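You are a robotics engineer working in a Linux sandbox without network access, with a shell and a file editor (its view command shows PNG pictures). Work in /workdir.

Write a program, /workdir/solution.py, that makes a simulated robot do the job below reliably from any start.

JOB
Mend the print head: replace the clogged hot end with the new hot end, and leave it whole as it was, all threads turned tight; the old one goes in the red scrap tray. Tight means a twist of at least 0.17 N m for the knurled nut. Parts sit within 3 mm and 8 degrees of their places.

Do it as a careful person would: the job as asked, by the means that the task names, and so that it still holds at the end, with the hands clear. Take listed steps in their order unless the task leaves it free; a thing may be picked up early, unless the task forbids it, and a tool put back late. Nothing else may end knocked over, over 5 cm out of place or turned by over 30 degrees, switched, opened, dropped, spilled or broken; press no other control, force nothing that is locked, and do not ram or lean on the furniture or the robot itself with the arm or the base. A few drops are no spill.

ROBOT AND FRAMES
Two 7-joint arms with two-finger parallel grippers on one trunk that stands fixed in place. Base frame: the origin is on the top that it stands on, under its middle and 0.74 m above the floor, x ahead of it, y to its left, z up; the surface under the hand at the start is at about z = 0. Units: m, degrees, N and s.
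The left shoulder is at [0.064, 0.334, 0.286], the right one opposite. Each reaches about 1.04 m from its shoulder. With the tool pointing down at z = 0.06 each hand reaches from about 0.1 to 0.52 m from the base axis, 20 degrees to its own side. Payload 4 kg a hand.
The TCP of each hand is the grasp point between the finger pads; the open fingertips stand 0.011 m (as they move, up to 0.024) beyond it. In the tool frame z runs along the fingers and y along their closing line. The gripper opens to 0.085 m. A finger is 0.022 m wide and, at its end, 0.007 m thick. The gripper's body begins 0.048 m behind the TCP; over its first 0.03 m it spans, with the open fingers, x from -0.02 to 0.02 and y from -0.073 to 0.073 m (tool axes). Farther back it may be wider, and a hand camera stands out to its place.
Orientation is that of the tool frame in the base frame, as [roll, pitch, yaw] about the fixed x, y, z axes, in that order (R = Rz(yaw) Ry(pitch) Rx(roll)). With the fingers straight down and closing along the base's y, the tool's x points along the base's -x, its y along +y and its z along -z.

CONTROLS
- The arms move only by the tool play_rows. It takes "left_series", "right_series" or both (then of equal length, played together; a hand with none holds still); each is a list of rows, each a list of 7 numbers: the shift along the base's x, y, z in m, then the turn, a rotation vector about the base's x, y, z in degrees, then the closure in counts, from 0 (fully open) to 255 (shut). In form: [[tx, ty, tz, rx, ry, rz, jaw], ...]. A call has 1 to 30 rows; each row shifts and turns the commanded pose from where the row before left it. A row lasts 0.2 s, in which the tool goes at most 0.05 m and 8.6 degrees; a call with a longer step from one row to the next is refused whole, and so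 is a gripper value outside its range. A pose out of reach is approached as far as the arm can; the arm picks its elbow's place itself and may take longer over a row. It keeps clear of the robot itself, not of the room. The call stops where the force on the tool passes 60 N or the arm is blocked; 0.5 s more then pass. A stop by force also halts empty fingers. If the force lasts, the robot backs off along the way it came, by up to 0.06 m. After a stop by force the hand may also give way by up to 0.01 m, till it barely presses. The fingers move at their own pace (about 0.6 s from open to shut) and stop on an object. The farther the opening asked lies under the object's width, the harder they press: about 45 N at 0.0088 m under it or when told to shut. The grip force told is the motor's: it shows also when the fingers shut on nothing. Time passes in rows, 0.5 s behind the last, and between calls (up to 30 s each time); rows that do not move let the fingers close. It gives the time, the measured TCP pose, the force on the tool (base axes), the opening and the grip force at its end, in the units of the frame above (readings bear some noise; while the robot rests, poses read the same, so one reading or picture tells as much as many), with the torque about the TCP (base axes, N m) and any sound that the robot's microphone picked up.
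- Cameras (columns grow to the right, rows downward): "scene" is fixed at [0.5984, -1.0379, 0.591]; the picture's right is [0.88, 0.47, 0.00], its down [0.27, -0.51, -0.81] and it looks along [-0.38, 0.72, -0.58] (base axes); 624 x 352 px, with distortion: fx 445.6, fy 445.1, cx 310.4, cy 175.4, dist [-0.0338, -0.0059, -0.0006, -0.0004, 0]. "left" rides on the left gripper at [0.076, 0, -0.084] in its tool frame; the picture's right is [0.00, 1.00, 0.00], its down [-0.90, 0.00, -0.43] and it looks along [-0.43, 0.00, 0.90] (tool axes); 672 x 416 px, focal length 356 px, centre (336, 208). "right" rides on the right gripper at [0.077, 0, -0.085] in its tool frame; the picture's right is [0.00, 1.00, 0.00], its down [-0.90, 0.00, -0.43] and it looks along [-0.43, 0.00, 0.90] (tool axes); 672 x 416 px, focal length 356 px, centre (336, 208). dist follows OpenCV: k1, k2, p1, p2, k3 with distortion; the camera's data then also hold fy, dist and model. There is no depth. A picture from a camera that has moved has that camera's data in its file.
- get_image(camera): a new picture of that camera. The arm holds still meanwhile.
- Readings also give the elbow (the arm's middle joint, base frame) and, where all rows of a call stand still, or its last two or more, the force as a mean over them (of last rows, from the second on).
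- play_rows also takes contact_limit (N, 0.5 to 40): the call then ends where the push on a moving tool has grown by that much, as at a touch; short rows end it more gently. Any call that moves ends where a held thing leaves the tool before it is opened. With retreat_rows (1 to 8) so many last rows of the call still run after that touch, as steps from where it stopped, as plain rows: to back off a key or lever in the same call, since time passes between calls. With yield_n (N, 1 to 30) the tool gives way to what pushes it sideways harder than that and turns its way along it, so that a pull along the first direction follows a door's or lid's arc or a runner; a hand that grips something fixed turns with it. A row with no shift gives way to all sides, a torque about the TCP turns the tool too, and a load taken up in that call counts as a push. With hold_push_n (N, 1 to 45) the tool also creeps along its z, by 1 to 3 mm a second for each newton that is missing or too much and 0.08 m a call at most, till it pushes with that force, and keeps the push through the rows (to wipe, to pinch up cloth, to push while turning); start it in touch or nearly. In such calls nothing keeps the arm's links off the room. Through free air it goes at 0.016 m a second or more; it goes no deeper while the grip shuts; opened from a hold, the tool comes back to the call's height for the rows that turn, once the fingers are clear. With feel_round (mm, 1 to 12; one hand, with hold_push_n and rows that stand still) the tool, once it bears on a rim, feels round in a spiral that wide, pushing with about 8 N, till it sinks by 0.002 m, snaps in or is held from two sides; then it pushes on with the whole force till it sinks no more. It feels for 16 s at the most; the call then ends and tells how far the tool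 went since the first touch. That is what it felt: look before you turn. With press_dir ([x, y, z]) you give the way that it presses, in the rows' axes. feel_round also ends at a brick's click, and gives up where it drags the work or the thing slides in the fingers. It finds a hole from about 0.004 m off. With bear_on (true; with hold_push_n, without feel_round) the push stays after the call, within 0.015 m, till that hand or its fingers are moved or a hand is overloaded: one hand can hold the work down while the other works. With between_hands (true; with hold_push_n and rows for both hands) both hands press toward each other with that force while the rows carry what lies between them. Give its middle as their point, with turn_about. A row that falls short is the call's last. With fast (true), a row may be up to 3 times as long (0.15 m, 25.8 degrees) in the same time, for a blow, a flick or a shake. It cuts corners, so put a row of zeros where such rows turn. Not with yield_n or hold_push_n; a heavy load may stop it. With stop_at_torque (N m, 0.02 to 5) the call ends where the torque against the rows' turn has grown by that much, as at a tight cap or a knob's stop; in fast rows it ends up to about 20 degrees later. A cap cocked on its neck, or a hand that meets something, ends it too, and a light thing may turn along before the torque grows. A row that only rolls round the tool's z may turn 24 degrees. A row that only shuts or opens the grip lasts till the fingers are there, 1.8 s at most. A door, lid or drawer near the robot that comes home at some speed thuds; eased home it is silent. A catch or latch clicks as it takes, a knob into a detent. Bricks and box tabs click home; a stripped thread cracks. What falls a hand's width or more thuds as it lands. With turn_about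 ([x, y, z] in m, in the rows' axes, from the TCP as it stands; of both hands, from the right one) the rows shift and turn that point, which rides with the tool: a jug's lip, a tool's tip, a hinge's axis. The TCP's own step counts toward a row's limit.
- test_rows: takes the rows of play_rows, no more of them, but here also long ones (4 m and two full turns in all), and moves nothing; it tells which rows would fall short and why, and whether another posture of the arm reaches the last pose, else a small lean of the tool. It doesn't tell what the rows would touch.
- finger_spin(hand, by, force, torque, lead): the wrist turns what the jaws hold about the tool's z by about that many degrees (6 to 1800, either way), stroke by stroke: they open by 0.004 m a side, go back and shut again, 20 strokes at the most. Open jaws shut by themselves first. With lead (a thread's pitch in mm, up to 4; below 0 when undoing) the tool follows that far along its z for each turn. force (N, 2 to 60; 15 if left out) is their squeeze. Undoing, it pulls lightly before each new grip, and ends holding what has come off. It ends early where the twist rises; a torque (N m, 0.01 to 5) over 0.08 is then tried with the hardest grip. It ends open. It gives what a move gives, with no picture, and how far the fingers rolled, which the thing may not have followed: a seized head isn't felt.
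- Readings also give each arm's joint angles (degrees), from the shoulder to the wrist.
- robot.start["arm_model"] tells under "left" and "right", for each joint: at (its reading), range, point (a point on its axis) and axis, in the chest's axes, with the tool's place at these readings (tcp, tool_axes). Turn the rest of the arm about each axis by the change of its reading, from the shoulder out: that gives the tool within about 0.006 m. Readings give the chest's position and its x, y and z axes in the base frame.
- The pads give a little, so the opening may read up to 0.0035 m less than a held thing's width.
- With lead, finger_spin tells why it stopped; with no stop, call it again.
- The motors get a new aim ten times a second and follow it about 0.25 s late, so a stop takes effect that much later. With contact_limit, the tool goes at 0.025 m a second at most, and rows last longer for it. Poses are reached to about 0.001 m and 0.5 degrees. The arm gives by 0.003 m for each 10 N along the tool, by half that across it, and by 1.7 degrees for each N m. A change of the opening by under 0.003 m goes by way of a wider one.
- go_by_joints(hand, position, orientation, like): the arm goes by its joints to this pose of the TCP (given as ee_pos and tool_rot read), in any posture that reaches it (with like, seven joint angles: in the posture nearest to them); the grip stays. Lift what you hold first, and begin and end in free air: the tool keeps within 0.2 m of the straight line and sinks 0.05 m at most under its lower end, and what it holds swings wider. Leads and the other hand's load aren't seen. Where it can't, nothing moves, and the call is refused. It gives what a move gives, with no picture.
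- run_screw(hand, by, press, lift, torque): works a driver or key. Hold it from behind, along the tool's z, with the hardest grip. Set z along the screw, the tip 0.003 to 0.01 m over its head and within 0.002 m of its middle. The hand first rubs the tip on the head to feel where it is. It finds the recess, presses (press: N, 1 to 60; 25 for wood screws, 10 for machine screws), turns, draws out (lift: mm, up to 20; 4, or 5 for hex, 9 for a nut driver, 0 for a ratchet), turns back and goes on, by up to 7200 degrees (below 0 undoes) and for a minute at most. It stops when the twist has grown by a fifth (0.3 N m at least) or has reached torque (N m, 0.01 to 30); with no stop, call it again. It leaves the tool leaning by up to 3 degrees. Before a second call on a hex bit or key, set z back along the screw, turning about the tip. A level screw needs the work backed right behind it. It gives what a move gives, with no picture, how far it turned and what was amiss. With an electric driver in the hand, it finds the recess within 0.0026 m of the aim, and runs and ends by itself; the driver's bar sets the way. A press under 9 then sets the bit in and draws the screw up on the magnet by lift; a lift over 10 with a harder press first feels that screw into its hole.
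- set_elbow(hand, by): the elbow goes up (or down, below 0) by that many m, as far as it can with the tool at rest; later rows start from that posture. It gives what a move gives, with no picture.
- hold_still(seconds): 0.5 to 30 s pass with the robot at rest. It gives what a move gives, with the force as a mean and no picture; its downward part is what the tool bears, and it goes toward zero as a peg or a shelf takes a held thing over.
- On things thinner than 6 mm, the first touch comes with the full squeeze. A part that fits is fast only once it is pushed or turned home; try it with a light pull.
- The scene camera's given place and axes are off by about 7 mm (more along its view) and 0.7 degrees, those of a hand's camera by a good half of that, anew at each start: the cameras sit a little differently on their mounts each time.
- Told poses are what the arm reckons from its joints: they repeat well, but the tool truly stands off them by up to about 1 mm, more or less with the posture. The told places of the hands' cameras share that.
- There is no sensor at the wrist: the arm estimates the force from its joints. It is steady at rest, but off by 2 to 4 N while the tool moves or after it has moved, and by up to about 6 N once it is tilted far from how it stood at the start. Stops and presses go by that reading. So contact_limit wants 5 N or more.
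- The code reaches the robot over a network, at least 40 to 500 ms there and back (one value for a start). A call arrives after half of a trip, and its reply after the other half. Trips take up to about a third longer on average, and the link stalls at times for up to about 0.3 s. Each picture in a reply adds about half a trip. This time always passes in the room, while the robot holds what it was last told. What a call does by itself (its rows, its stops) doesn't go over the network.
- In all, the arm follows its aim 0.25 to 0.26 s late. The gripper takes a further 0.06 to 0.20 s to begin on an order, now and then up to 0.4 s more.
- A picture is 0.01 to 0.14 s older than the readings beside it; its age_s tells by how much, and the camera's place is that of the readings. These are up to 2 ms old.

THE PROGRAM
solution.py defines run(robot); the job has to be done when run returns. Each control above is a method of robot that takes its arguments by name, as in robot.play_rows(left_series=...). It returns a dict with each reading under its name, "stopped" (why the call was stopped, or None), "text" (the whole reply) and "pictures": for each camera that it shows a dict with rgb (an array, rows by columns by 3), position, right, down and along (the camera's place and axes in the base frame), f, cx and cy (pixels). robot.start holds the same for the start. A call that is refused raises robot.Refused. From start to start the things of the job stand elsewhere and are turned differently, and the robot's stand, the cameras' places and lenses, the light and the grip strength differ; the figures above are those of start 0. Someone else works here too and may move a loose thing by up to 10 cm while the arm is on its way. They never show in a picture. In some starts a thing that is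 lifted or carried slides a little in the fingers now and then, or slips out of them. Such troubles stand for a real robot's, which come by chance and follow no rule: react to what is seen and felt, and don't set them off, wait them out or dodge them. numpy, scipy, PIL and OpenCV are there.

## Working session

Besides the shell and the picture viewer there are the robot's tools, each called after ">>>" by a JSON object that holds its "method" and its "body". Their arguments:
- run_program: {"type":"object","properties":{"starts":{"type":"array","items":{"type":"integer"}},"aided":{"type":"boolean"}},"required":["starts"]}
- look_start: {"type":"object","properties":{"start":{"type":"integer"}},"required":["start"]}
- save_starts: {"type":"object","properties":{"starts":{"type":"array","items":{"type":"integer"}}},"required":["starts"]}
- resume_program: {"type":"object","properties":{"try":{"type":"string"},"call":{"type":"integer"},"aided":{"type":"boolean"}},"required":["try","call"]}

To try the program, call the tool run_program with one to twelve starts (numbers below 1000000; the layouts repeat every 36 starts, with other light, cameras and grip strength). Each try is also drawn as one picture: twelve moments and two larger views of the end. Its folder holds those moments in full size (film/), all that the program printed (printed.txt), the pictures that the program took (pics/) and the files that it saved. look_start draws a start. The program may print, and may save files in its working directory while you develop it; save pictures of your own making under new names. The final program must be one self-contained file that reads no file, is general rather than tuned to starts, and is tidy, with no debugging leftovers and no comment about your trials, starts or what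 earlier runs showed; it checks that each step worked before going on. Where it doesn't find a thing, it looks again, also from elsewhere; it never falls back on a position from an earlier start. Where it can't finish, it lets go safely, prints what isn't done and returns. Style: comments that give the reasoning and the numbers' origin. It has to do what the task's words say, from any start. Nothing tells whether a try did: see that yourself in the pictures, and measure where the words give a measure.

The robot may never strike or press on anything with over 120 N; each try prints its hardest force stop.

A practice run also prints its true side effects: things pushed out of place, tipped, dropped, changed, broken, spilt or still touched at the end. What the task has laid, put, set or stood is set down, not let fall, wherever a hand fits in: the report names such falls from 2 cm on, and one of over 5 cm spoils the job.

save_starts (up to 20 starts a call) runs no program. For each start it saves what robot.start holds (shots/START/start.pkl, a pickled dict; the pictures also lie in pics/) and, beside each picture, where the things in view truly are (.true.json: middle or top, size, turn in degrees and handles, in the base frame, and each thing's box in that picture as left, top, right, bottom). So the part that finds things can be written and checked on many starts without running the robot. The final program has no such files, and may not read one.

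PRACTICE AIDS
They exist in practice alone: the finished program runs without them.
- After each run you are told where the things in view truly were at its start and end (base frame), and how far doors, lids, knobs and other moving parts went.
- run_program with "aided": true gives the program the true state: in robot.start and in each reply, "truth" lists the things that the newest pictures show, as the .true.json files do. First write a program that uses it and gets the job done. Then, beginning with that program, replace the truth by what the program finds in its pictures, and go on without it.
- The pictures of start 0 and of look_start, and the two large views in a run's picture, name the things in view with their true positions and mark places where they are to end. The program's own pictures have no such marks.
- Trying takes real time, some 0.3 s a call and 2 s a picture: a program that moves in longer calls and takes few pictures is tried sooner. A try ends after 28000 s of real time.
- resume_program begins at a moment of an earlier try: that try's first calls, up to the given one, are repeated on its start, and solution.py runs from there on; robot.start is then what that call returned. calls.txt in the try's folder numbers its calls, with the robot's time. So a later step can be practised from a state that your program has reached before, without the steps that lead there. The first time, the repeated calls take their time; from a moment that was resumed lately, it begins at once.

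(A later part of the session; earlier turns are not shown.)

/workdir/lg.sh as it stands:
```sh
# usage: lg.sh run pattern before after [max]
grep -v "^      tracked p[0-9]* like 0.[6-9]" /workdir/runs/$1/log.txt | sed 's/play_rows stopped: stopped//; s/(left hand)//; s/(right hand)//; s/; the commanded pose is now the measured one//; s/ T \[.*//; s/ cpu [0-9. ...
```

```bash
cd /workdir && ./lg.sh 036_start380 "fan guard slipped" 14 50; echo ======; ./lg.sh 036_start380 "missed by" 12 14
```

```text
lift second nut w 0.024 [0.0, -0.0, 26.73] lean -0.0 roll -0.0
hold second nut [-0.17, 0.07, 29.55] lean -0.4 roll 0.0 like 0.78
place [225.8, -116.5, 0.0] y-60.0 t0.0 2734
hold second nut [-0.18, 0.01, 29.48] lean -0.2 roll 0.0 like 0.75
#86 t527 play_rows stopped in row 7 : touch [0.2267, -0.1163, 0.0292] w 0.024 F [0.8, 1.1, 0.8]
lower short -0.3 off [0.3 0.2]
STEP 6 take_off fan guard call 88 t 530
grip fan guard left [-71.63   0.64   0.1    0.     0.    26.62] to [135.8, -134.5, 0.0] y-60.0 t0.0
check fan guard [261.9, -278.3, 72.8] y-45.1 t0.0 | seat [-0.2, 0.1, -0.0] y-0.1 t0.0
shut #111 0.05 39.9
lift fan guard w 0.05 [-0.0, -0.0, 23.11] lean 0.0 roll 0.0
hold fan guard [-0.27, 0.02, 22.25] lean 0.8 roll 0.0 like 0.90
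place [117.8, -152.5, 0.0] y-30.0 t0.0 1776
#116 t571 play_rows stopped in row 7 : the held thing left the tool [0.2216, -0.252, 0.1281] w 0.0 F [0.0, 1.2, 0.3]
PRINT Trouble: the fan guard slipped out of the left hand.
elbow left by 0.002 stray 15 usual -3 [ 0.2003 -0.2321  0.3406]
elbow after 15 [0.2003, -0.2321, 0.3406]
elbow left by 0.006 stray 12 usual 9 [ 0.2002 -0.2318  0.3402]
elbow after 11 [0.2002, -0.2318, 0.3402]
examine p20 fan guard True 0.92 [99, -210, 5] y-31 t0 TRUE [99, -210, 5] y-121.0 t0
grip fan guard left [-82.17   0.5    0.02  -6.21  -7.84 141.59] to [117.8, -152.5, 0.0] y-150.0 t0.0
check fan guard [98.8, -209.9, 0.0] y-30.6 t0.0 | seat [-163.9, -66.9, -72.8] y14.4 t0.0
shut #170 0.05 39.6
lift fan guard w 0.05 [2.15, -0.0, 24.17] lean 10.0 roll -0.0
hold fan guard [2.13, 0.04, 23.74] lean 9.9 roll 0.0 like 0.92
place [135.8, -134.5, 0.0] y-60.0 t0.0 1776
hold fan guard [2.17, 0.04, 23.73] lean 10.0 roll 0.0 like 0.90
#179 t671 play_rows stopped in row 9 : touch [0.1373, -0.1335, 0.0237] w 0.05 F [-0.5, 1.2, -0.8]
lower short -0.1 off [0.2 0. ]
STEP 7 take_off fan call 181 t 674
grip fan left [-71.63   0.64   0.08   0.     0.   -63.38] to [261.8, -44.5, 0.0] y60.0 t0.0
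label [1.0, 0.27, 0.54, 0.27] ratio 7.0
check fan [262.0, -278.7, 57.8] y-44.9 t0.0 | seat [0.2, -0.0, 0.0] y0.1 t0.0
shut #204 0.05 39.8
lift fan w 0.05 [0.0, -0.0, 24.15] lean 0.0 roll -0.0
hold fan [-0.07, -0.0, 24.16] lean 0.3 roll -0.0 like 0.91
place [243.8, -44.5, 0.0] y-30.0 t0.0 1420
hold fan [-0.06, 0.0, 24.15] lean 0.3 roll -0.0 like 0.90
#213 t727 play_rows stopped in row 7 : touch [0.2434, -0.0453, 0.0248] w 0.05 F [0.1, 1.4, -0.3]
lower short 0.4 off [-0.5  0.1]
STEP 8 take_off clamp call 215 t 730
grip clamp left [-71.63   0.64   0.06   0.     0.   -63.38] to [63.8, -170.5, 0.0] y-60.0 t0.0
check clamp [262.5, -279.2, 35.8] y-44.7 t0.0 | seat [0.8, -0.1, 0.0] y0.3 t0.0
shut #238 0.052 39.6
lift clamp w 0.052 [0.0, -0.0, 24.77] lean 0.0 roll -0.0
hold clamp [-0.04, 0.04, 25.17] lean 0.8 roll -0.0 like 0.86
place [63.8, -170.5, 0.0] y-60.0 t0.0 860
hold clamp [-0.14, 0.02, 25.3] lean 0.7 roll -0.0 like 0.87
#247 t782 play_rows stopped in row 9 : touch [0.0642, -0.1711, 0.0255] w 0.052 F [-1.2, 1.6, 0.1]
lower short 0.0 off [-0.2 -0.4]
STEP 9 find_old call 249 t 785
STEP 10 scrap_old call 254 t 792
grip clogged hot end left [-71.63   0.64   0.07   0.     0.   -63.38] to [383.9, -235.7, 0.0] y30.0 t0.0
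check clogged hot end [261.8, -278.5, 35.8] y-45.0 t0.0 | seat [-0.1, -0.1, 0.0] y0.0 t0.0
shut #276 0.0219 39.6
lift clogged hot end w 0.0219 [0.0, -0.0, 31.35] lean 0.0 roll -0.0
hold clogged hot end [-0.04, -0.01, 31.08] lean -0.4 roll 0.0 like 0.68
place [387.8, -252.7, 0.0] y0.0 t0.0 1834
hold clogged hot end [0.02, 0.01, 30.99] lean -0.3 roll -0.0 like 0.66
#285 t841 play_rows stopped in row 11 : touch [0.3875, -0.2527, 0.0311] w 0.0219 F [-0.2, 1.6, 0.3]
lower short -0.0 off [-0.1 -0.6]
grip clogged hot end right [  13.27    0.34    0.03    0.      0.   -103.27] to [466.2, -422.2, 4.0] y79.4 t0.0
check clogged hot end [387.5, -253.3, -0.0] y0.2 t0.0 | seat [70.9, 106.6, -35.8] y45.2 t0.0
shut #305 0.0219 39.8
lift clogged hot end w 0.0219 [0.0, -0.0, 31.35] lean 0.0 roll -0.0
======
hold clamp [-0.05, 0.0, 24.89] lean 0.7 roll -0.0 like 0.89
place [261.9, -278.5, 35.8] y-45.0 t0.0 1
hold clamp [0.03, 0.02, 24.75] lean 0.7 roll -0.0 like 0.87
homed False [-0.2  0.   0.2]
#438 t1076 play_rows stopped in row 7 : touch [0.262, -0.2792, 0.0609] w 0.052 F [0.5, 1.7, 1.0]
lower short 0.4 off [ 0.2 -0.5]
check clamp [262.0, -279.3, 35.8] y-44.8 t0.0 | seat [0.6, -0.5, 0.0] y0.2 t0.0
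STEP 13 fit fan call 445 t 1085
grip fan left [-63.91   0.42   0.02  -0.     0.   -56.09] to [261.9, -278.5, 57.8] y-45.0 t0.0
label [0.99, 0.29, 0.51, 0.28] ratio 6.2
check fan [243.5, -45.0, 0.0] y-30.1 t0.0 | seat [-178.2, 152.1, -57.8] y14.9 t0.0
shut #461 0.0 32.1
PRINT Trouble: the fan was missed by the fingers.
elbow left by 0.004 stray 12 usual -1 [0.2817 0.0428 0.1078]
elbow after 3 [0.2818, 0.0427, 0.1079]
label [0.98, 0.28, 0.52, 0.27] ratio 6.4
examine p56 fan True 0.93 [282, 43, 8] y-30 t0 TRUE [282, 42, 8] y-30.0 t0
grip fan left [-52.31   0.36   0.02   0.     0.   112.39] to [261.9, -278.5, 57.8] y-45.0 t0.0
label [0.98, 0.27, 0.49, 0.27] ratio 6.6
check fan [281.6, 42.6, 0.0] y-29.8 t0.0 | seat [-213.2, 240.9, -57.8] y15.2 t0.0
shut #517 0.05 40.0
lift fan w 0.05 [0.0, -0.0, 24.15] lean -0.0 roll -0.0
hold fan [-0.38, 0.01, 23.57] lean 0.5 roll 0.0 like 0.88
place [261.9, -278.5, 57.8] y-45.0 t0.0 1
hold fan [-0.25, 0.0, 26.42] lean 0.9 roll 0.0 like 0.90
homed False [-0.2 -0.2 -0. ]
#530 t1221 play_rows stopped in row 7 : touch [0.2623, -0.2787, 0.0852] w 0.05 F [-0.2, 2.0, 2.3]
```

```bash
cd /workdir && cat src/60_handler.py
```

```text
# ---------------------------------------------------------------------------
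# Picking up, carrying and putting down
# ---------------------------------------------------------------------------

class Goal:
    """Poses in which a part may be put down, their costs, the arms that may do it, and
    whether the grip has to be square: upright and in the part's middle."""

    def __init__(self, poses, costs, arms, square=False):
        self.poses, self.costs = poses[np.isfinite(costs)], costs[np.isfinite(costs)]
        self.arms, self.square = arms, square


class Handler:
    """Plans grips and places, and carries parts between them."""

    def __init__(self, arms, room, mover, finder):
        self.arms, self.room, self.mover, self.finder = arms, room, mover, finder

    def holder(self, part):
        return next((arm for arm in self.arms if arm.part is part), None)

    def account_for(self, part):
        """Searches for a part unless it is held or its place is known."""
        if part.pose is None and not self.holder(part):
            self.finder.search(part)

    def efforts(self, arm, part, poses, grips):
        """A table of the efforts with each of the grips on a part in each of the poses."""
        batches = np.array_split(poses, len(poses) * len(grips) // 20000 + 1)    # to keep the arrays small
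        return np.vstack([self.room.effort(arm, batch[:, None] @ grips, part.opening, part) for batch in batches])

    def stopover(self, part, goal, attitudes=(UPRIGHT,), grips=None):
        """The places on the table from which one of the grips takes a part on to a goal."""
        if grips is None:
            grips = part.grips(UPRIGHT, [0] if goal.square else LEANS)
        spots, crowding = self.room.spots(part, attitudes)
        onward = np.full(len(spots), np.inf)
        for arm in goal.arms:
            give = (self.efforts(arm, part, goal.poses, grips) + goal.costs[:, None]).min(axis=0, initial=np.inf)
            take = self.efforts(arm, part, spots, grips[np.isfinite(give)])
            onward = np.c_[onward, take + give[np.isfinite(give)]].min(axis=1)
        return Goal(spots, onward + crowding + 4 * apart(spots, self.room.head), self.arms)

    def stages(self, part, goal):
        """The goal, then ever longer ways to it: by a change of grip or arm on the table, by two of
        them, for a fallen part by tipping it flat or standing it on its edge first, and last by
        taking it as it lies to where there is more room."""
        yield goal
        for _ in range(2):
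            goal = self.stopover(part, goal)
            yield goal
        if part.is_hot_end:
            spots, crowding = self.room.spots(part, TIPPING)
            goal = Goal(raised(spots, 3 * MM), crowding + 4 * apart(spots, self.room.head), self.arms)
        else:
            goal = self.stopover(part, goal, part.sides, part.turning_grips(UPRIGHT))
        yield goal
        if part.pose is not None:
            yield self.stopover(part, goal, [nearest_level(part.pose)], part.turning_grips(part.pose))

    def bring(self, part, goal):
        """Carries a part until one hand holds it and can put it at the goal: (arm, pose there)."""
        for _ in range(6):    # a carry for each of the five stages, and one to spare
            to_choose_grip, to_choose_place = itertools.tee(self.stages(part, goal))
            arm = self.holder(part) or self.fetch(part, to_choose_grip)
            self.finder.measure_hold(arm)
            stage, pose = self.choose_place(arm, to_choose_place)
            if stage is goal:
                return arm, pose
            self.set_down(arm, pose)
        raise Trouble(f'no fitting grip on the {part.name} came about')

    def first_leg(self, part, pose, stages):
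        """(arm, grip, stage, pose there) for the first carry of a part that lies in this pose, or None."""
        takes = []
        for arm, slide, lean in itertools.product(self.arms, part.slides, LEANS):
            # A part on its edge is also taken as it has to be held once it is upright.
            for attitude in [pose, UPRIGHT] if tilt(pose) > 45 else [pose]:
                grips = part.grips(attitude, [lean], slide)
                efforts = self.room.effort(arm, pose @ grips, part.opening, part) + 150 * abs(slide)
                takes += [(effort, arm, grip, lean or slide) for effort, grip in zip(efforts, grips) if effort < np.inf]
        for stage in stages if takes else ():
            legs = []
            for effort, arm, grip, askew in takes:
                if arm in stage.arms and len(stage.poses) and not (stage.square and askew):
                    costs = effort + stage.costs + self.room.effort(arm, stage.poses @ grip, part.opening, part)
                    legs.append((-costs.min(), arm, grip, stage, stage.poses[costs.argmin()]))
            if any(np.isfinite(leg[0]) for leg in legs):
                return best_first(legs)[0][1:]
        return None

    def keep_free(self, part, goal):
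        """Thinks a part's way to its goal through, so that nothing is laid where it needs room."""
        pose, stage, stages = part.pose, None, self.stages(part, goal)
        for _ in range(3):
            stages, these = itertools.tee(stages)
            leg = stage is not goal and self.first_leg(part, pose, these)
            if not leg:
                return
            _, grip, stage, there = leg
            balls = np.vstack([hand_balls(part.opening), part.balls(inverse(grip))])
            for tool in (pose @ grip, there @ grip):
                self.room.kept_free = np.vstack([self.room.kept_free, np.c_[apply(tool, balls[:, :3]), balls[:, 3]]])
            pose = there

    def places_near(self, arm):
        """Bare table for the held part: upright, or failing that as it hangs from the fingers."""
        for attitude in (UPRIGHT, downward(0) @ arm.hold):
            spots, crowding = self.room.spots(arm.part, [attitude])
            # Reckoned 10 mm high, in case it has slid up and the fingertips would stand lower.
            yield Goal(raised(spots, 0.01), crowding + 5 * apart(spots, arm.pose), [arm])

    def choose_place(self, arm, stages=()):
        """(stage, pose) for the first of the stages that the held part can be taken to, or else for the table."""
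        for stage in itertools.chain(stages, self.places_near(arm)):
            if arm in stage.arms and len(stage.poses) and (not stage.square or arm.part.held_square(arm.hold)):
                tools = stage.poses @ inverse(arm.hold)
                costs = stage.costs + self.room.effort(arm, tools, arm.part.opening)
                costs += angle_between(tools, arm.pose) / 300
                if np.isfinite(costs.min()):
                    return stage, stage.poses[costs.argmin()]
        raise Trouble(f'there is no place for the {arm.part.name} as it is held')

    def fetch(self, part, stages):
        """Picks a part up, after a fresh look at it, and returns the arm that has it."""
        self.account_for(part)
        planned, leg = part.pose, self.first_leg(part, part.pose, stages)
        if not leg:
            self.draw_out(part)
            raise part.lost('lay where no hand could take it')
        arm, grip, _, _ = leg
        self.finder.check(arm, part, planned @ grip)
        # A small correction leaves the plan good, as long as the fingers still have room.
        moved = np.linalg.norm(apply(part.pose, part.points) - apply(planned, part.points), axis=1).max()
        if moved > 0.012 or moved > 0.002 and np.isinf(self.room.effort(arm, part.pose @ grip, part.opening, part)):
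            raise Trouble(f'the {part.name} has moved')
        self.straddle(arm, part, part.pose @ grip)
        arm.open_to(0)
        if abs(arm.opening - np.ptp(part.shape.corners @ grip[:3, 1])) > 0.004:    # the pads give by up to 3.5 mm
            self.let_go(arm, part)
            raise part.lost('was missed by the fingers')
        self.lift(arm, part, inverse(grip))
        return arm

    def way_to_open(self, part):
        """The slide over the table, never toward anything near, after which a part is easiest to take."""
        room = self.room
        slides = np.array([shift(*step) for radius in (0.02, 0.04, 0.06) for step in circle(radius)])
        poses, blocks = slides @ part.pose, room.blocks(part) + room.posts()
        gaps = np.array([clearances(blocks, on_the_way, part.balls(UPRIGHT)).min(axis=0)
                         for on_the_way in np.linspace(part.pose, poses, 5)])
        efforts = np.hstack([self.efforts(arm, part, poses, part.grips(part.pose)) for arm in self.arms])
        costs = efforts.min(axis=1, initial=10) - 50 * gaps[-1].clip(max=0.04) + 10 * apart(poses, room.head)
        costs += 20 * np.any(np.diff(gaps.clip(max=0.005), axis=0) < 0, axis=0) + 20 * (gaps[2] <= 0)
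        costs += 10 * (room.bare.margin(apply(poses, part.middle[None]))[:, 0] < 0.01)
        return slides[costs.argmin()]

    def draw_out(self, part):
        """Slides a part that no grip reaches toward open table, under the shut fingertips."""
        arm = self.mover.nearer_arm(part.pose[:3, 3])
        self.finder.check(arm, part, arm.pose)
        slide, middle = self.way_to_open(part), apply(part.pose, part.middle)
        to_top = apply(part.pose, part.shape.corners)[:, 2].max() - middle[2]
        # Leant fingers touch with a corner. Set down a little behind the middle, they also push a nut's collar.
        touch = shift(*middle + UP * to_top - 0.008 * unit(slide[:3, 3]))
        tools = np.array([touch @ downward(heading, lean) @ shift(np.sign(lean) * 0.008, 0, -tip_reach(0))
                          for heading in range(0, 360, 30) for lean in LEANS])
        costs = np.array([self.room.effort(arm, np.array([tools, slide @ tools]), 0, part).sum(axis=0)
                          for arm in self.arms])
        if np.isinf(costs.min()):
            raise part.lost('is out of reach')
        arm, tool = self.arms[costs.min(axis=1).argmin()], tools[costs.min(axis=0).argmin()]
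        arm.open_to(0)
        self.mover.travel(arm, raised(tool, 0.015), tool)
        self.lower(arm, raised(tool, -to_top), 0.8 * MM)
        pressed = raised(arm.pose, -2 * MM)    # 7 N
        arm.play(paced(line, [arm.pose, pressed, slide @ pressed], 3 * MM), contact_limit=20)
        arm.move(raised(arm.pose, 0.03), 0.008)

    def headroom(self, part, pose):
        """How far a part, or the open fingers, must rise from there to be clear of it and the studs."""
        heights = apply(pose, part.shape.corners)[:, 2]
        top = STUD_TIP_Z * MM if apart(pose, self.room.head) < 0.06 else 0
        return max(top, heights.max()) - heights.min() + 0.004

    def straddle(self, arm, part, tool):
        """Lowers the open fingers on both sides of a part."""
        above = raised(tool, self.headroom(part, part.pose))
        arm.set_jaw(part.opening)
        self.mover.travel(arm, above, tool)
        arm.settle(above)
        if arm.move(tool, 4 * MM, contact_limit=TOUCH + 2) and arm.pose[2, 3] > tool[2, 3] + 2 * MM:
            arm.move(above)
            raise part.lost('does not let the fingers down beside it')
        arm.settle(tool)

    def lift(self, arm, part, hold):
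        """Lifts a gripped part clear. The parts weigh next to nothing, so a pull of 15 N means that it is caught."""
        rise = self.headroom(part, part.pose) + 0.002
        arm.part, arm.gripped, arm.hold, part.pose = part, hold, hold, None
        free = self.way_out(arm)
        if arm.play(paced(line, [arm.pose, free, raised(free, rise)], 4 * MM), contact_limit=15):
            part.pose = arm.pose @ hold
            self.let_go(arm, part)
            raise Trouble(f'the {part.name} is caught')

    def way_out(self, arm):
        """Where the hand goes first with a part: a little aside, if it lies under the carriage plate's edge."""
        beside = clearances([self.room.plate()], arm.pose[None], arm.balls()).min() > 2 * MM
        if beside or (arm.pose @ arm.hold)[2, 3] > 0.026:    # the plate's underside
            return raised(arm.pose, 2 * MM)
        steps = np.vstack([(0, 0)] + [circle(radius * MM, corners=12) for radius in (5, 10, 20)])
        tools = np.array([shift(*step, 2 * MM) for step in steps]) @ arm.pose
        return tools[clearances(self.room.blocks(), tools, arm.balls()).min(axis=0).clip(max=4 * MM).argmax()]

    def let_go(self, arm, part):
        """Opens, draws the fingers back along themselves, so that neither hooks under the part, and rises."""
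        arm.part = None
        arm.open_to(max(part.opening, min(arm.opening + 0.008, WIDE_OPEN)))
        back = arm.pose @ shift(z=-0.012)
        arm.play(paced(line, [arm.pose, back, raised(back, self.headroom(part, part.pose) - 0.006)], 0.008))

    def set_down(self, arm, pose, floor=0.0, last_look=None):
        """Lowers the held part until it is felt to stand, and lets go."""
        part, tool = arm.part, pose @ inverse(arm.hold)
        self.mover.travel(arm, raised(tool, 0.025), tool)
        view = self.finder.measure_hold(arm)
        if last_look:
            last_look(view)
        tool = raised(arm.pose, floor - apply(arm.pose @ arm.hold, part.shape.corners)[:, 2].min())
        # A touch well above the floor is believed only if it is felt twice, since the force reading wavers.
        early = all(self.lower(arm, tool, feel=0.022) > 7 * MM for _ in range(2))
        part.pose = lying(part.shape, pose, apply(arm.pose @ arm.hold, (part.shape.low + part.shape.high) / 2), floor)
        self.let_go(arm, part)
        if early:
            self.room.uneven.append(pose)
            raise part.lost('came to stand on something')
        if abs(wrap(tilt(pose), 90)) > 10:
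            raise part.lost('was tipped and has to be looked for')

    def set_aside(self, arm):
        self.set_down(arm, self.choose_place(arm)[1])

    def lower(self, arm, tool, step=3 * MM, feel=0.009):
        """Goes down to a touch at about this pose, and tells how far above it the hand stopped.

        A stop comes 0.25 s late and each mm beyond a touch adds 3 N, so the end is taken slowly.
        """
        if not arm.move(raised(tool, 3 * MM), step, contact_limit=TOUCH):
            arm.move(raised(arm.pose, -feel), 0.8 * MM, contact_limit=TOUCH)
        return arm.pose[2, 3] - tool[2, 3]
```

>>> {"method": "run_program", "body": {"starts": [395,399,402,404,405,408,412,415,421,424,428,429]}}

```text
start 395: the program ran to its end; ended at 1646 s after 617 calls; force stops 0; side effects: none; picture: runs/037_start395/film.png
truly, at the start (base frame, m): hot end middle [0.341, -0.491, 0.008], turned -77.0 degrees; hot end clamp middle [0.262, -0.279, 0.047], turned -45.0 degrees; head fan middle [0.262, -0.279, 0.065], turned -45.0 degrees; fan guard middle [0.262, -0.279, 0.077], turned -45.0 degrees; knurled nut middle [0.29, -0.279, 0.089], turned -45.0 degrees; knurled nut middle [0.233, -0.279, 0.089], turned -45.0 degrees; clogged hot end middle [0.256, -0.284, 0.044], turned -45.0 degrees; red scrap tray top [0.448, -0.404, 0.004], turned 146.0 degrees; print head leaflet middle [0.488, -0.147, 0.133], turned -51.0 degrees; scrap tray middle [0.448, -0.404, 0.011], turned 146.0 degrees
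truly, at the end (base frame, m): hot end middle [0.259, -0.281, 0.044], turned -45.0 degrees; hot end clamp middle [0.261, -0.279, 0.047], turned -45.0 degrees; head fan middle [0.261, -0.279, 0.065], turned -45.0 degrees; fan guard middle [0.263, -0.279, 0.077], turned -45.0 degrees; knurled nut middle [0.29, -0.279, 0.089], turned -145.0 degrees; knurled nut middle [0.233, -0.279, 0.089], turned -121.0 degrees; clogged hot end middle [0.449, -0.405, 0.012], turned -19.0 degrees; red scrap tray top [0.448, -0.404, 0.004], turned 146.0 degrees; print head leaflet middle [0.488, -0.147, 0.133], turned -51.0 degrees
Trouble: the clogged hot end slipped out of the left hand.
The print head is mended and the clogged hot end is in the scrap tray.

start 399: the program ran to its end; ended at 1710 s after 653 calls; force stops 0; side effects: none; picture: runs/037_start399/film.png
truly, at the start (base frame, m): hot end middle [0.163, -0.293, 0.008], turned -6.0 degrees; hot end clamp middle [0.262, -0.279, 0.047], turned -45.0 degrees; head fan middle [0.262, -0.279, 0.065], turned -45.0 degrees; fan guard middle [0.262, -0.279, 0.077], turned -45.0 degrees; knurled nut middle [0.29, -0.279, 0.089], turned -45.0 degrees; knurled nut middle [0.233, -0.279, 0.089], turned -45.0 degrees; clogged hot end middle [0.256, -0.284, 0.044], turned -45.0 degrees; red scrap tray top [0.495, -0.512, 0.004], turned -45.0 degrees; print head leaflet middle [0.442, -0.144, 0.133], turned -61.0 degrees; scrap tray middle [0.495, -0.512, 0.011], turned -45.0 degrees
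truly, at the end (base frame, m): hot end middle [0.258, -0.282, 0.044], turned -45.0 degrees; hot end clamp middle [0.261, -0.279, 0.047], turned -45.0 degrees; head fan middle [0.262, -0.28, 0.065], turned -45.0 degrees; fan guard middle [0.262, -0.279, 0.077], turned -45.0 degrees; knurled nut middle [0.29, -0.279, 0.089], turned -160.0 degrees; knurled nut middle [0.233, -0.279, 0.089], turned -121.0 degrees; clogged hot end middle [0.497, -0.513, 0.012], turned -45.0 degrees; red scrap tray top [0.495, -0.512, 0.004], turned -45.0 degrees; print head leaflet middle [0.442, -0.144, 0.133], turned -61.0 degrees
Trouble: the new hot end is not where it was.
The print head is mended and the clogged hot end is in the scrap tray.

start 402: the program ran to its end; ended at 1740 s after 710 calls; force stops 0; side effects: none; picture: runs/037_start402/film.png
truly, at the start (base frame, m): hot end middle [0.391, -0.263, 0.008], turned -132.0 degrees; hot end clamp middle [0.262, -0.279, 0.047], turned -45.0 degrees; head fan middle [0.262, -0.279, 0.065], turned -45.0 degrees; fan guard middle [0.262, -0.279, 0.077], turned -45.0 degrees; knurled nut middle [0.29, -0.279, 0.089], turned -45.0 degrees; knurled nut middle [0.233, -0.279, 0.089], turned -45.0 degrees; clogged hot end middle [0.256, -0.284, 0.044], turned -45.0 degrees; red scrap tray top [0.228, -0.441, 0.004], turned -100.0 degrees; print head leaflet middle [0.52, -0.137, 0.133], turned -36.0 degrees; scrap tray middle [0.228, -0.441, 0.011], turned -100.0 degrees
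truly, at the end (base frame, m): hot end middle [0.258, -0.282, 0.044], turned -46.0 degrees; hot end clamp middle [0.261, -0.279, 0.047], turned -45.0 degrees; head fan middle [0.261, -0.279, 0.065], turned -45.0 degrees; fan guard middle [0.262, -0.279, 0.077], turned -44.0 degrees; knurled nut middle [0.29, -0.279, 0.089], turned 96.0 degrees; knurled nut middle [0.233, -0.279, 0.089], turned -121.0 degrees; clogged hot end middle [0.226, -0.441, 0.012], turned -101.0 degrees; red scrap tray top [0.228, -0.441, 0.004], turned -100.0 degrees; print head leaflet middle [0.52, -0.137, 0.133], turned -36.0 degrees; scrap tray middle [0.228, -0.441, 0.011], turned -100.0 degrees
Trouble: the second nut slipped out of the left hand.
Trouble: the second nut slipped out of the left hand.
The print head is mended and the clogged hot end is in the scrap tray.

start 404: the program ran to its end; ended at 1687 s after 649 calls; force stops 0; side effects: none; picture: runs/037_start404/film.png
truly, at the start (base frame, m): hot end middle [0.206, -0.328, 0.008], turned -80.0 degrees; hot end clamp middle [0.262, -0.279, 0.047], turned -45.0 degrees; head fan middle [0.262, -0.279, 0.065], turned -45.0 degrees; fan guard middle [0.262, -0.279, 0.077], turned -45.0 degrees; knurled nut middle [0.29, -0.279, 0.089], turned -45.0 degrees; knurled nut middle [0.233, -0.279, 0.089], turned -45.0 degrees; clogged hot end middle [0.256, -0.284, 0.044], turned -45.0 degrees; red scrap tray top [0.362, -0.506, 0.004], turned 11.0 degrees; print head leaflet middle [0.509, -0.098, 0.133], turned -49.0 degrees; scrap tray middle [0.362, -0.506, 0.011], turned 11.0 degrees
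truly, at the end (base frame, m): hot end middle [0.259, -0.281, 0.044], turned -45.0 degrees; hot end clamp middle [0.262, -0.279, 0.047], turned -45.0 degrees; head fan middle [0.261, -0.279, 0.065], turned -45.0 degrees; fan guard middle [0.262, -0.279, 0.077], turned -45.0 degrees; knurled nut middle [0.29, -0.279, 0.089], turned 36.0 degrees; knurled nut middle [0.233, -0.279, 0.089], turned -124.0 degrees; clogged hot end middle [0.364, -0.508, 0.012], turned -19.0 degrees; red scrap tray top [0.362, -0.506, 0.004], turned 11.0 degrees; print head leaflet middle [0.509, -0.098, 0.133], turned -49.0 degrees
truly, parts that move: brown carton right top flap turns from 90 (shut) to 0 (open) degrees: -0 at the start, -0 to -0 on the way, -0 at the end; brown carton right wall turns from 90 (shut) to 0 (open) degrees: 2 at the start, 2 to 2 on the way, 2 at the end; brown carton back top flap turns from 90 (shut) to 0 (open) degrees: 0 at the start, 0 to 0 on the way, 0 at the end; brown carton right bottom flap turns from 90 (shut) to 0 (open) degrees: -0 at the start, -0 to -0 on the way, -0 at the end; brown carton back wall turns from 90 (shut) to 0 (open) degrees: 178 at the start, 178 to 178 on the way, 178 at the end; brown carton back bottom flap turns from 90 (shut) to 0 (open) degrees: 0 at the start, 0 to 0 on the way, 0 at the end
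Trouble: the new hot end is not where it was.
The print head is mended and the clogged hot end is in the scrap tray.

start 405: the program ran to its end; ended at 1613 s after 580 calls; force stops 0; side effects: none; picture: runs/037_start405/film.png
truly, at the start (base frame, m): hot end middle [0.36, -0.257, 0.008], turned 28.0 degrees; hot end clamp middle [0.262, -0.279, 0.047], turned -45.0 degrees; head fan middle [0.262, -0.279, 0.065], turned -45.0 degrees; fan guard middle [0.262, -0.279, 0.077], turned -45.0 degrees; knurled nut middle [0.29, -0.279, 0.089], turned -45.0 degrees; knurled nut middle [0.233, -0.279, 0.089], turned -45.0 degrees; clogged hot end middle [0.256, -0.284, 0.044], turned -45.0 degrees; red scrap tray top [0.495, -0.512, 0.004], turned -45.0 degrees; print head leaflet middle [0.483, -0.059, 0.133], turned -55.0 degrees; scrap tray middle [0.495, -0.512, 0.011], turned -45.0 degrees
truly, at the end (base frame, m): hot end middle [0.259, -0.282, 0.044], turned -45.0 degrees; hot end clamp middle [0.261, -0.279, 0.047], turned -45.0 degrees; head fan middle [0.261, -0.279, 0.065], turned -45.0 degrees; fan guard middle [0.262, -0.279, 0.077], turned -45.0 degrees; knurled nut middle [0.29, -0.279, 0.089], turned -143.0 degrees; knurled nut middle [0.233, -0.279, 0.089], turned -114.0 degrees; clogged hot end middle [0.497, -0.515, 0.012], turned -30.0 degrees; red scrap tray top [0.495, -0.512, 0.004], turned -45.0 degrees; print head leaflet middle [0.483, -0.059, 0.133], turned -55.0 degrees
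The print head is mended and the clogged hot end is in the scrap tray.

start 408: the program ran to its end; ended at 1705 s after 625 calls; force stops 0; side effects: none; picture: runs/037_start408/film.png
truly, at the start (base frame, m): hot end middle [0.258, -0.053, 0.008], turned -19.0 degrees; hot end clamp middle [0.188, -0.082, 0.047], turned -90.0 degrees; head fan middle [0.188, -0.082, 0.065], turned -90.0 degrees; fan guard middle [0.188, -0.082, 0.077], turned -90.0 degrees; knurled nut middle [0.208, -0.102, 0.089], turned -90.0 degrees; knurled nut middle [0.168, -0.062, 0.089], turned -90.0 degrees; clogged hot end middle [0.18, -0.082, 0.044], turned -90.0 degrees; red scrap tray top [0.08, -0.183, 0.004], turned -116.0 degrees; print head leaflet middle [0.482, -0.01, 0.133], turned -83.0 degrees
truly, at the end (base frame, m): hot end middle [0.184, -0.082, 0.044], turned -90.0 degrees; hot end clamp middle [0.189, -0.082, 0.047], turned -90.0 degrees; head fan middle [0.188, -0.083, 0.065], turned -90.0 degrees; fan guard middle [0.188, -0.082, 0.077], turned -90.0 degrees; knurled nut middle [0.208, -0.102, 0.089], turned 138.0 degrees; knurled nut middle [0.168, -0.062, 0.089], turned 150.0 degrees; clogged hot end middle [0.081, -0.183, 0.012], turned -101.0 degrees; red scrap tray top [0.08, -0.183, 0.004], turned -116.0 degrees; print head leaflet middle [0.482, -0.01, 0.133], turned -83.0 degrees; red tape gun middle [0.167, 0.517, 0.029], turned 10.0 degrees
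Trouble: the new hot end is not where it was.
The print head is mended and the clogged hot end is in the scrap tray.

start 412: the program ran to its end; ended at 1993 s after 760 calls; force stops 0; side effects: none; picture: runs/037_start412/film.png
truly, at the start (base frame, m): hot end middle [0.172, -0.3, 0.008], turned -71.0 degrees; hot end clamp middle [0.262, -0.279, 0.047], turned -45.0 degrees; head fan middle [0.262, -0.279, 0.065], turned -45.0 degrees; fan guard middle [0.262, -0.279, 0.077], turned -45.0 degrees; knurled nut middle [0.29, -0.279, 0.089], turned -45.0 degrees; knurled nut middle [0.233, -0.279, 0.089], turned -45.0 degrees; clogged hot end middle [0.256, -0.284, 0.044], turned -45.0 degrees; red scrap tray top [0.414, -0.313, 0.004], turned 38.0 degrees; print head leaflet middle [0.493, -0.084, 0.133], turned -40.0 degrees; scrap tray middle [0.414, -0.313, 0.011], turned 38.0 degrees
truly, at the end (base frame, m): hot end middle [0.259, -0.282, 0.044], turned -45.0 degrees; hot end clamp middle [0.261, -0.279, 0.047], turned -45.0 degrees; head fan middle [0.261, -0.28, 0.065], turned -45.0 degrees; fan guard middle [0.262, -0.28, 0.077], turned -45.0 degrees; knurled nut middle [0.29, -0.279, 0.089], turned 37.0 degrees; knurled nut middle [0.233, -0.279, 0.089], turned 19.0 degrees; clogged hot end middle [0.415, -0.313, 0.012], turned 8.0 degrees; red scrap tray top [0.413, -0.314, 0.004], turned 39.0 degrees; print head leaflet middle [0.493, -0.084, 0.133], turned -40.0 degrees
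Trouble: the fan guard came to stand on something.
Trouble: the clogged hot end slipped out of the left hand.
Trouble: the first nut is not where it was.
The print head is mended and the clogged hot end is in the scrap tray.

start 415: the program ran to its end; ended at 1625 s after 615 calls; force stops 0; side effects: none; picture: runs/037_start415/film.png
truly, at the start (base frame, m): hot end middle [0.439, -0.352, 0.008], turned -100.0 degrees; hot end clamp middle [0.262, -0.279, 0.047], turned -45.0 degrees; head fan middle [0.262, -0.279, 0.065], turned -45.0 degrees; fan guard middle [0.262, -0.279, 0.077], turned -45.0 degrees; knurled nut middle [0.29, -0.279, 0.089], turned -45.0 degrees; knurled nut middle [0.233, -0.279, 0.089], turned -45.0 degrees; clogged hot end middle [0.256, -0.284, 0.044], turned -45.0 degrees; red scrap tray top [0.495, -0.512, 0.004], turned -45.0 degrees; print head leaflet middle [0.519, -0.131, 0.133], turned -37.0 degrees; scrap tray middle [0.495, -0.512, 0.011], turned -45.0 degrees
truly, at the end (base frame, m): hot end middle [0.259, -0.281, 0.044], turned -45.0 degrees; hot end clamp middle [0.262, -0.279, 0.047], turned -45.0 degrees; head fan middle [0.262, -0.279, 0.065], turned -45.0 degrees; fan guard middle [0.262, -0.279, 0.077], turned -45.0 degrees; knurled nut middle [0.29, -0.279, 0.089], turned -144.0 degrees; knurled nut middle [0.233, -0.279, 0.089], turned -132.0 degrees; clogged hot end middle [0.496, -0.513, 0.012], turned -45.0 degrees; red scrap tray top [0.495, -0.512, 0.004], turned -45.0 degrees; print head leaflet middle [0.519, -0.131, 0.133], turned -37.0 degrees
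The print head is mended and the clogged hot end is in the scrap tray.

start 421: the program ran to its end; ended at 1770 s after 649 calls; force stops 0; side effects: none; picture: runs/037_start421/film.png
truly, at the start (base frame, m): hot end middle [0.444, -0.388, 0.008], turned 115.0 degrees; hot end clamp middle [0.262, -0.279, 0.047], turned -45.0 degrees; head fan middle [0.262, -0.279, 0.065], turned -45.0 degrees; fan guard middle [0.262, -0.279, 0.077], turned -45.0 degrees; knurled nut middle [0.29, -0.279, 0.089], turned -45.0 degrees; knurled nut middle [0.233, -0.279, 0.089], turned -45.0 degrees; clogged hot end middle [0.256, -0.284, 0.044], turned -45.0 degrees; red scrap tray top [0.407, -0.556, 0.004], turned 42.0 degrees; print head leaflet middle [0.443, -0.066, 0.133], turned -62.0 degrees; scrap tray middle [0.407, -0.556, 0.011], turned 42.0 degrees
truly, at the end (base frame, m): hot end middle [0.259, -0.282, 0.044], turned -45.0 degrees; hot end clamp middle [0.261, -0.28, 0.047], turned -45.0 degrees; head fan middle [0.262, -0.279, 0.065], turned -45.0 degrees; fan guard middle [0.262, -0.278, 0.077], turned -45.0 degrees; knurled nut middle [0.29, -0.279, 0.089], turned -147.0 degrees; knurled nut middle [0.233, -0.279, 0.089], turned -121.0 degrees; clogged hot end middle [0.41, -0.557, 0.012], turned -123.0 degrees; red scrap tray top [0.407, -0.556, 0.004], turned 42.0 degrees; print head leaflet middle [0.443, -0.066, 0.133], turned -62.0 degrees
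Trouble: the new hot end is not where it was.
The print head is mended and the clogged hot end is in the scrap tray.

start 424: the program ran to its end; ended at 2032 s after 924 calls; force stops 0; side effects: none; picture: runs/037_start424/film.png
truly, at the start (base frame, m): hot end middle [0.06, -0.215, 0.008], turned -119.0 degrees; hot end clamp middle [0.191, -0.208, 0.047], turned -45.0 degrees; head fan middle [0.191, -0.208, 0.065], turned -45.0 degrees; fan guard middle [0.191, -0.208, 0.077], turned -45.0 degrees; knurled nut middle [0.219, -0.208, 0.089], turned -45.0 degrees; knurled nut middle [0.163, -0.208, 0.089], turned -45.0 degrees; clogged hot end middle [0.185, -0.214, 0.044], turned -45.0 degrees; red scrap tray top [0.303, -0.428, 0.004], turned 151.0 degrees; print head leaflet middle [0.355, -0.079, 0.133], turned -30.0 degrees; scrap tray middle [0.303, -0.428, 0.011], turned 151.0 degrees
truly, at the end (base frame, m): hot end middle [0.188, -0.211, 0.044], turned -45.0 degrees; hot end clamp middle [0.19, -0.208, 0.047], turned -45.0 degrees; head fan middle [0.19, -0.208, 0.065], turned -45.0 degrees; fan guard middle [0.192, -0.208, 0.077], turned -45.0 degrees; knurled nut middle [0.219, -0.208, 0.089], turned -118.0 degrees; knurled nut middle [0.163, -0.208, 0.089], turned -121.0 degrees; clogged hot end middle [0.303, -0.43, 0.012], turned -30.0 degrees; red scrap tray top [0.303, -0.428, 0.004], turned 151.0 degrees; print head leaflet middle [0.355, -0.079, 0.133], turned -30.0 degrees; scrap tray middle [0.303, -0.428, 0.011], turned 151.0 degrees
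Trouble: the new hot end slipped out of the left hand.
Trouble: the new hot end was tipped and has to be looked for.
Trouble: the new hot end slipped out of the left hand.
Trouble: the clamp did not go in.
Trouble: the second nut has moved.
The print head is mended and the clogged hot end is in the scrap tray.

start 428: the program ran to its end; ended at 2108 s after 720 calls; force stops 0; side effects: none; picture: runs/037_start428/film.png
truly, at the start (base frame, m): hot end middle [0.167, -0.419, 0.008], turned -28.0 degrees; hot end clamp middle [0.262, -0.279, 0.047], turned -45.0 degrees; head fan middle [0.262, -0.279, 0.065], turned -45.0 degrees; fan guard middle [0.262, -0.279, 0.077], turned -45.0 degrees; knurled nut middle [0.29, -0.279, 0.089], turned -45.0 degrees; knurled nut middle [0.233, -0.279, 0.089], turned -45.0 degrees; clogged hot end middle [0.256, -0.284, 0.044], turned -45.0 degrees; red scrap tray top [0.386, -0.539, 0.004], turned 57.0 degrees; print head leaflet middle [0.487, -0.15, 0.133], turned -46.0 degrees; scrap tray middle [0.386, -0.539, 0.011], turned 57.0 degrees
truly, at the end (base frame, m): hot end middle [0.259, -0.281, 0.044], turned -45.0 degrees; hot end clamp middle [0.262, -0.279, 0.047], turned -45.0 degrees; head fan middle [0.261, -0.279, 0.065], turned -45.0 degrees; fan guard middle [0.262, -0.279, 0.077], turned -45.0 degrees; knurled nut middle [0.29, -0.279, 0.089], turned 38.0 degrees; knurled nut middle [0.233, -0.279, 0.089], turned -113.0 degrees; clogged hot end middle [0.386, -0.539, 0.012], turned 42.0 degrees; red scrap tray top [0.386, -0.539, 0.004], turned 57.0 degrees; print head leaflet middle [0.487, -0.15, 0.133], turned -46.0 degrees
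Trouble: the clogged hot end slipped out of the right hand.
Trouble: the new hot end slipped out of the right hand.
The print head is mended and the clogged hot end is in the scrap tray.

start 429: the program ran to its end; ended at 1728 s after 638 calls; force stops 0; side effects: none; picture: runs/037_start429/film.png
truly, at the start (base frame, m): hot end middle [0.299, -0.389, 0.008], turned -113.0 degrees; hot end clamp middle [0.262, -0.279, 0.047], turned -45.0 degrees; head fan middle [0.262, -0.279, 0.065], turned -45.0 degrees; fan guard middle [0.262, -0.279, 0.077], turned -45.0 degrees; knurled nut middle [0.29, -0.279, 0.089], turned -45.0 degrees; knurled nut middle [0.233, -0.279, 0.089], turned -45.0 degrees; clogged hot end middle [0.256, -0.284, 0.044], turned -45.0 degrees; red scrap tray top [0.495, -0.512, 0.004], turned -45.0 degrees; print head leaflet middle [0.401, -0.16, 0.133], turned -46.0 degrees; scrap tray middle [0.495, -0.512, 0.011], turned -45.0 degrees
truly, at the end (base frame, m): hot end middle [0.259, -0.282, 0.044], turned -45.0 degrees; hot end clamp middle [0.262, -0.279, 0.047], turned -45.0 degrees; head fan middle [0.261, -0.279, 0.065], turned -45.0 degrees; fan guard middle [0.262, -0.278, 0.077], turned -45.0 degrees; knurled nut middle [0.29, -0.279, 0.089], turned 31.0 degrees; knurled nut middle [0.233, -0.279, 0.089], turned -113.0 degrees; clogged hot end middle [0.498, -0.513, 0.012], turned -45.0 degrees; red scrap tray top [0.495, -0.512, 0.004], turned -45.0 degrees; print head leaflet middle [0.401, -0.16, 0.133], turned -46.0 degrees
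The print head is mended and the clogged hot end is in the scrap tray.
```

View /workdir/runs/037_start424/film.png

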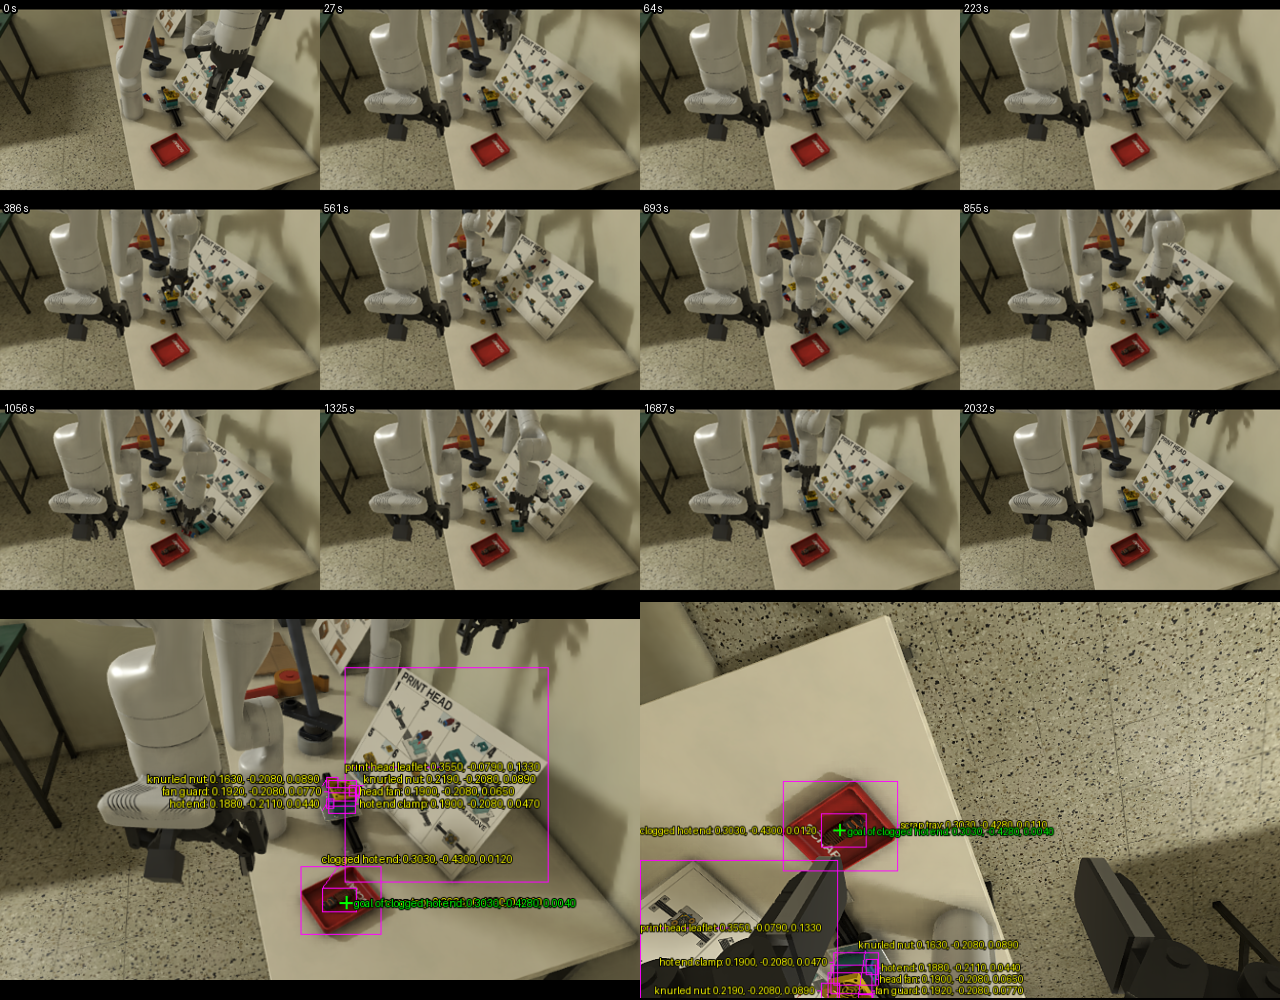

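```bash
cd /workdir; cat mp.py; grep -n "stopped" runs/037_start412/calls.txt | cut -c1-220 | head -30; ./lg.sh 036_start382 "clamp did not go in" 16 10
```

```text
import sys,glob,cv2,numpy as np,os
r,t0,t1=sys.argv[1],float(sys.argv[2]),float(sys.argv[3])
T={int(l.split()[0]):float(l.split()[1]) for l in open(f'runs/{r}/calls.txt')}
G=[int(l.split()[0]) for l in open(f'runs/{r}/calls.txt') if 'get_image' in l]
F=[f for f in sorted(glob.glob(f'runs/{r}/pics/*.png'),key=lambda f:int(os.path.basename(f).split('_')[0])) if int(os.path.basename(f).split('_')[0])>0]
print(len(G),len(F)); ims=[]
for g,f in zip(G,F):
    if t0<=T[g]<=t1:
        im=cv2.imread(f)[30:370,136:536].copy(); cv2.putText(im,f'{g} t{T[g]:.0f}',(5,18),0,.6,(0,0,255),2); ims.append(im)
ims=ims[:20]; ims+=[0*ims[0]]*(-len(ims)%4)
cv2.imwrite('v/m1.png',np.vstack([np.hstack(ims[i:i+4]) for i in range(0,len(ims),4)]))
STEP 12 fit clamp call 319 t 874
grip clamp left [-64.99   0.43   0.02  -0.     0.   -85.01] to [261.4, -278.7, 35.6] y-45.0 t0.0
elbow left by -0.000 stray 8 usual -2 [ 0.2586 -0.1648  0.1192]
elbow after 8 [0.2582, -0.1651, 0.1188]
check clamp [243.0, -63.2, -0.0] y-60.2 t0.0 | seat [-165.4, 139.3, -35.6] y-15.2 t0.0
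shut #343 0.052 37.8
lift clamp w 0.052 [0.0, -0.0, 24.77] lean 0.0 roll -0.0
hold clamp [-0.22, 0.04, 25.88] lean 0.5 roll 0.0 like 0.85
place [261.4, -278.7, 35.6] y-45.0 t0.0 1
hold clamp [0.03, 0.01, 34.05] lean 0.3 roll -0.0 like 0.88
place [261.1, -80.8, 10.0] y-60.0 t0.0 2568
elbow left by 0.009 stray 11 usual 12 [ 0.2615 -0.2792  0.1274]
elbow after 5 [0.2615, -0.2795, 0.1276]
hold clamp [-0.11, -0.01, 34.11] lean 0.2 roll -0.0 like 0.88
#357 t930 play_rows stopped in row 9 : touch [0.2612, -0.081, 0.0338] w 0.052 F [-1.4, -1.3, 0.6]
lower short -0.4 off [0.1 0. ]
PRINT Trouble: the clamp did not go in.
grip clamp left [-63.91   0.46   0.02  -0.     0.   -86.09] to [261.4, -278.7, 35.6] y-45.0 t0.0
check clamp [260.9, -81.2, -0.0] y-59.6 t0.0 | seat [-140.0, 139.3, -35.6] y-14.6 t0.0
shut #378 0.052 37.9
lift clamp w 0.052 [0.0, -0.0, 24.77] lean 0.0 roll -0.0
hold clamp [-0.3, -0.03, 24.64] lean 0.7 roll -0.0 like 0.87
place [261.4, -278.7, 35.6] y-45.0 t0.0 1
hold clamp [-0.12, -0.01, 24.51] lean 0.8 roll -0.0 like 0.88
homed False [0.3 0.  0.7]
#391 t979 play_rows stopped in row 9 : touch [0.2612, -0.28, 0.0605] w 0.052 F [-1.3, 0.0, 0.3]
lower short 0.4 off [ 0.1 -1. ]
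```

```bash
cd /workdir && sed -n 95,135p runs/037_start412/calls.txt | cut -c1-150; python3 mp.py 037_start412 500 760; python3 - <<'E'
import glob,cv2,numpy as np,os
ims=[]
for d in sorted(glob.glob('/workdir/runs/037_start*')):
    F=sorted(glob.glob(d+'/pics/*.png'),key=lambda f:int(os.path.basename(f).split('_')[0]))
    im=cv2.imread(F[-3])[30:370,136:536].copy(); cv2.putText(im,d[-3:],(5,18),0,.6,(0,0,255),2); ims.append(im)
cv2.imwrite('/workdir/v/end037.png',np.vstack([np.hstack(ims[i:i+4]) for i in range(0,12,4)]))
E
```

```text
95 554.7 s get_image
96 557.4 s play_rows
97 559.8 s play_rows
98 561.3 s play_rows
99 562.9 s play_rows
100 567.2 s test_rows
101 570.6 s play_rows
102 572.1 s set_elbow
103 575.3 s play_rows
104 576.9 s play_rows
105 578.2 s hold_still
106 578.5 s get_image
107 579.0 s test_rows
108 581.2 s play_rows
109 582.5 s hold_still
110 584.5 s play_rows
111 585.8 s hold_still
112 586.8 s play_rows
113 588.1 s hold_still
114 589.1 s play_rows
115 590.4 s hold_still
116 591.4 s play_rows
117 592.6 s hold_still
118 594.5 s play_rows
119 596.9 s play_rows
120 598.2 s hold_still
121 598.5 s get_image
122 599.1 s test_rows
123 603.7 s play_rows
124 605.0 s hold_still
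125 605.3 s get_image
126 607.6 s play_rows
127 608.9 s play_rows
128 610.4 s play_rows
129 611.8 s play_rows
130 612.1 s test_rows
131 615.5 s play_rows
132 617.1 s play_rows
133 618.4 s hold_still
134 618.7 s get_image
135 619.2 s test_rows
85 85
```

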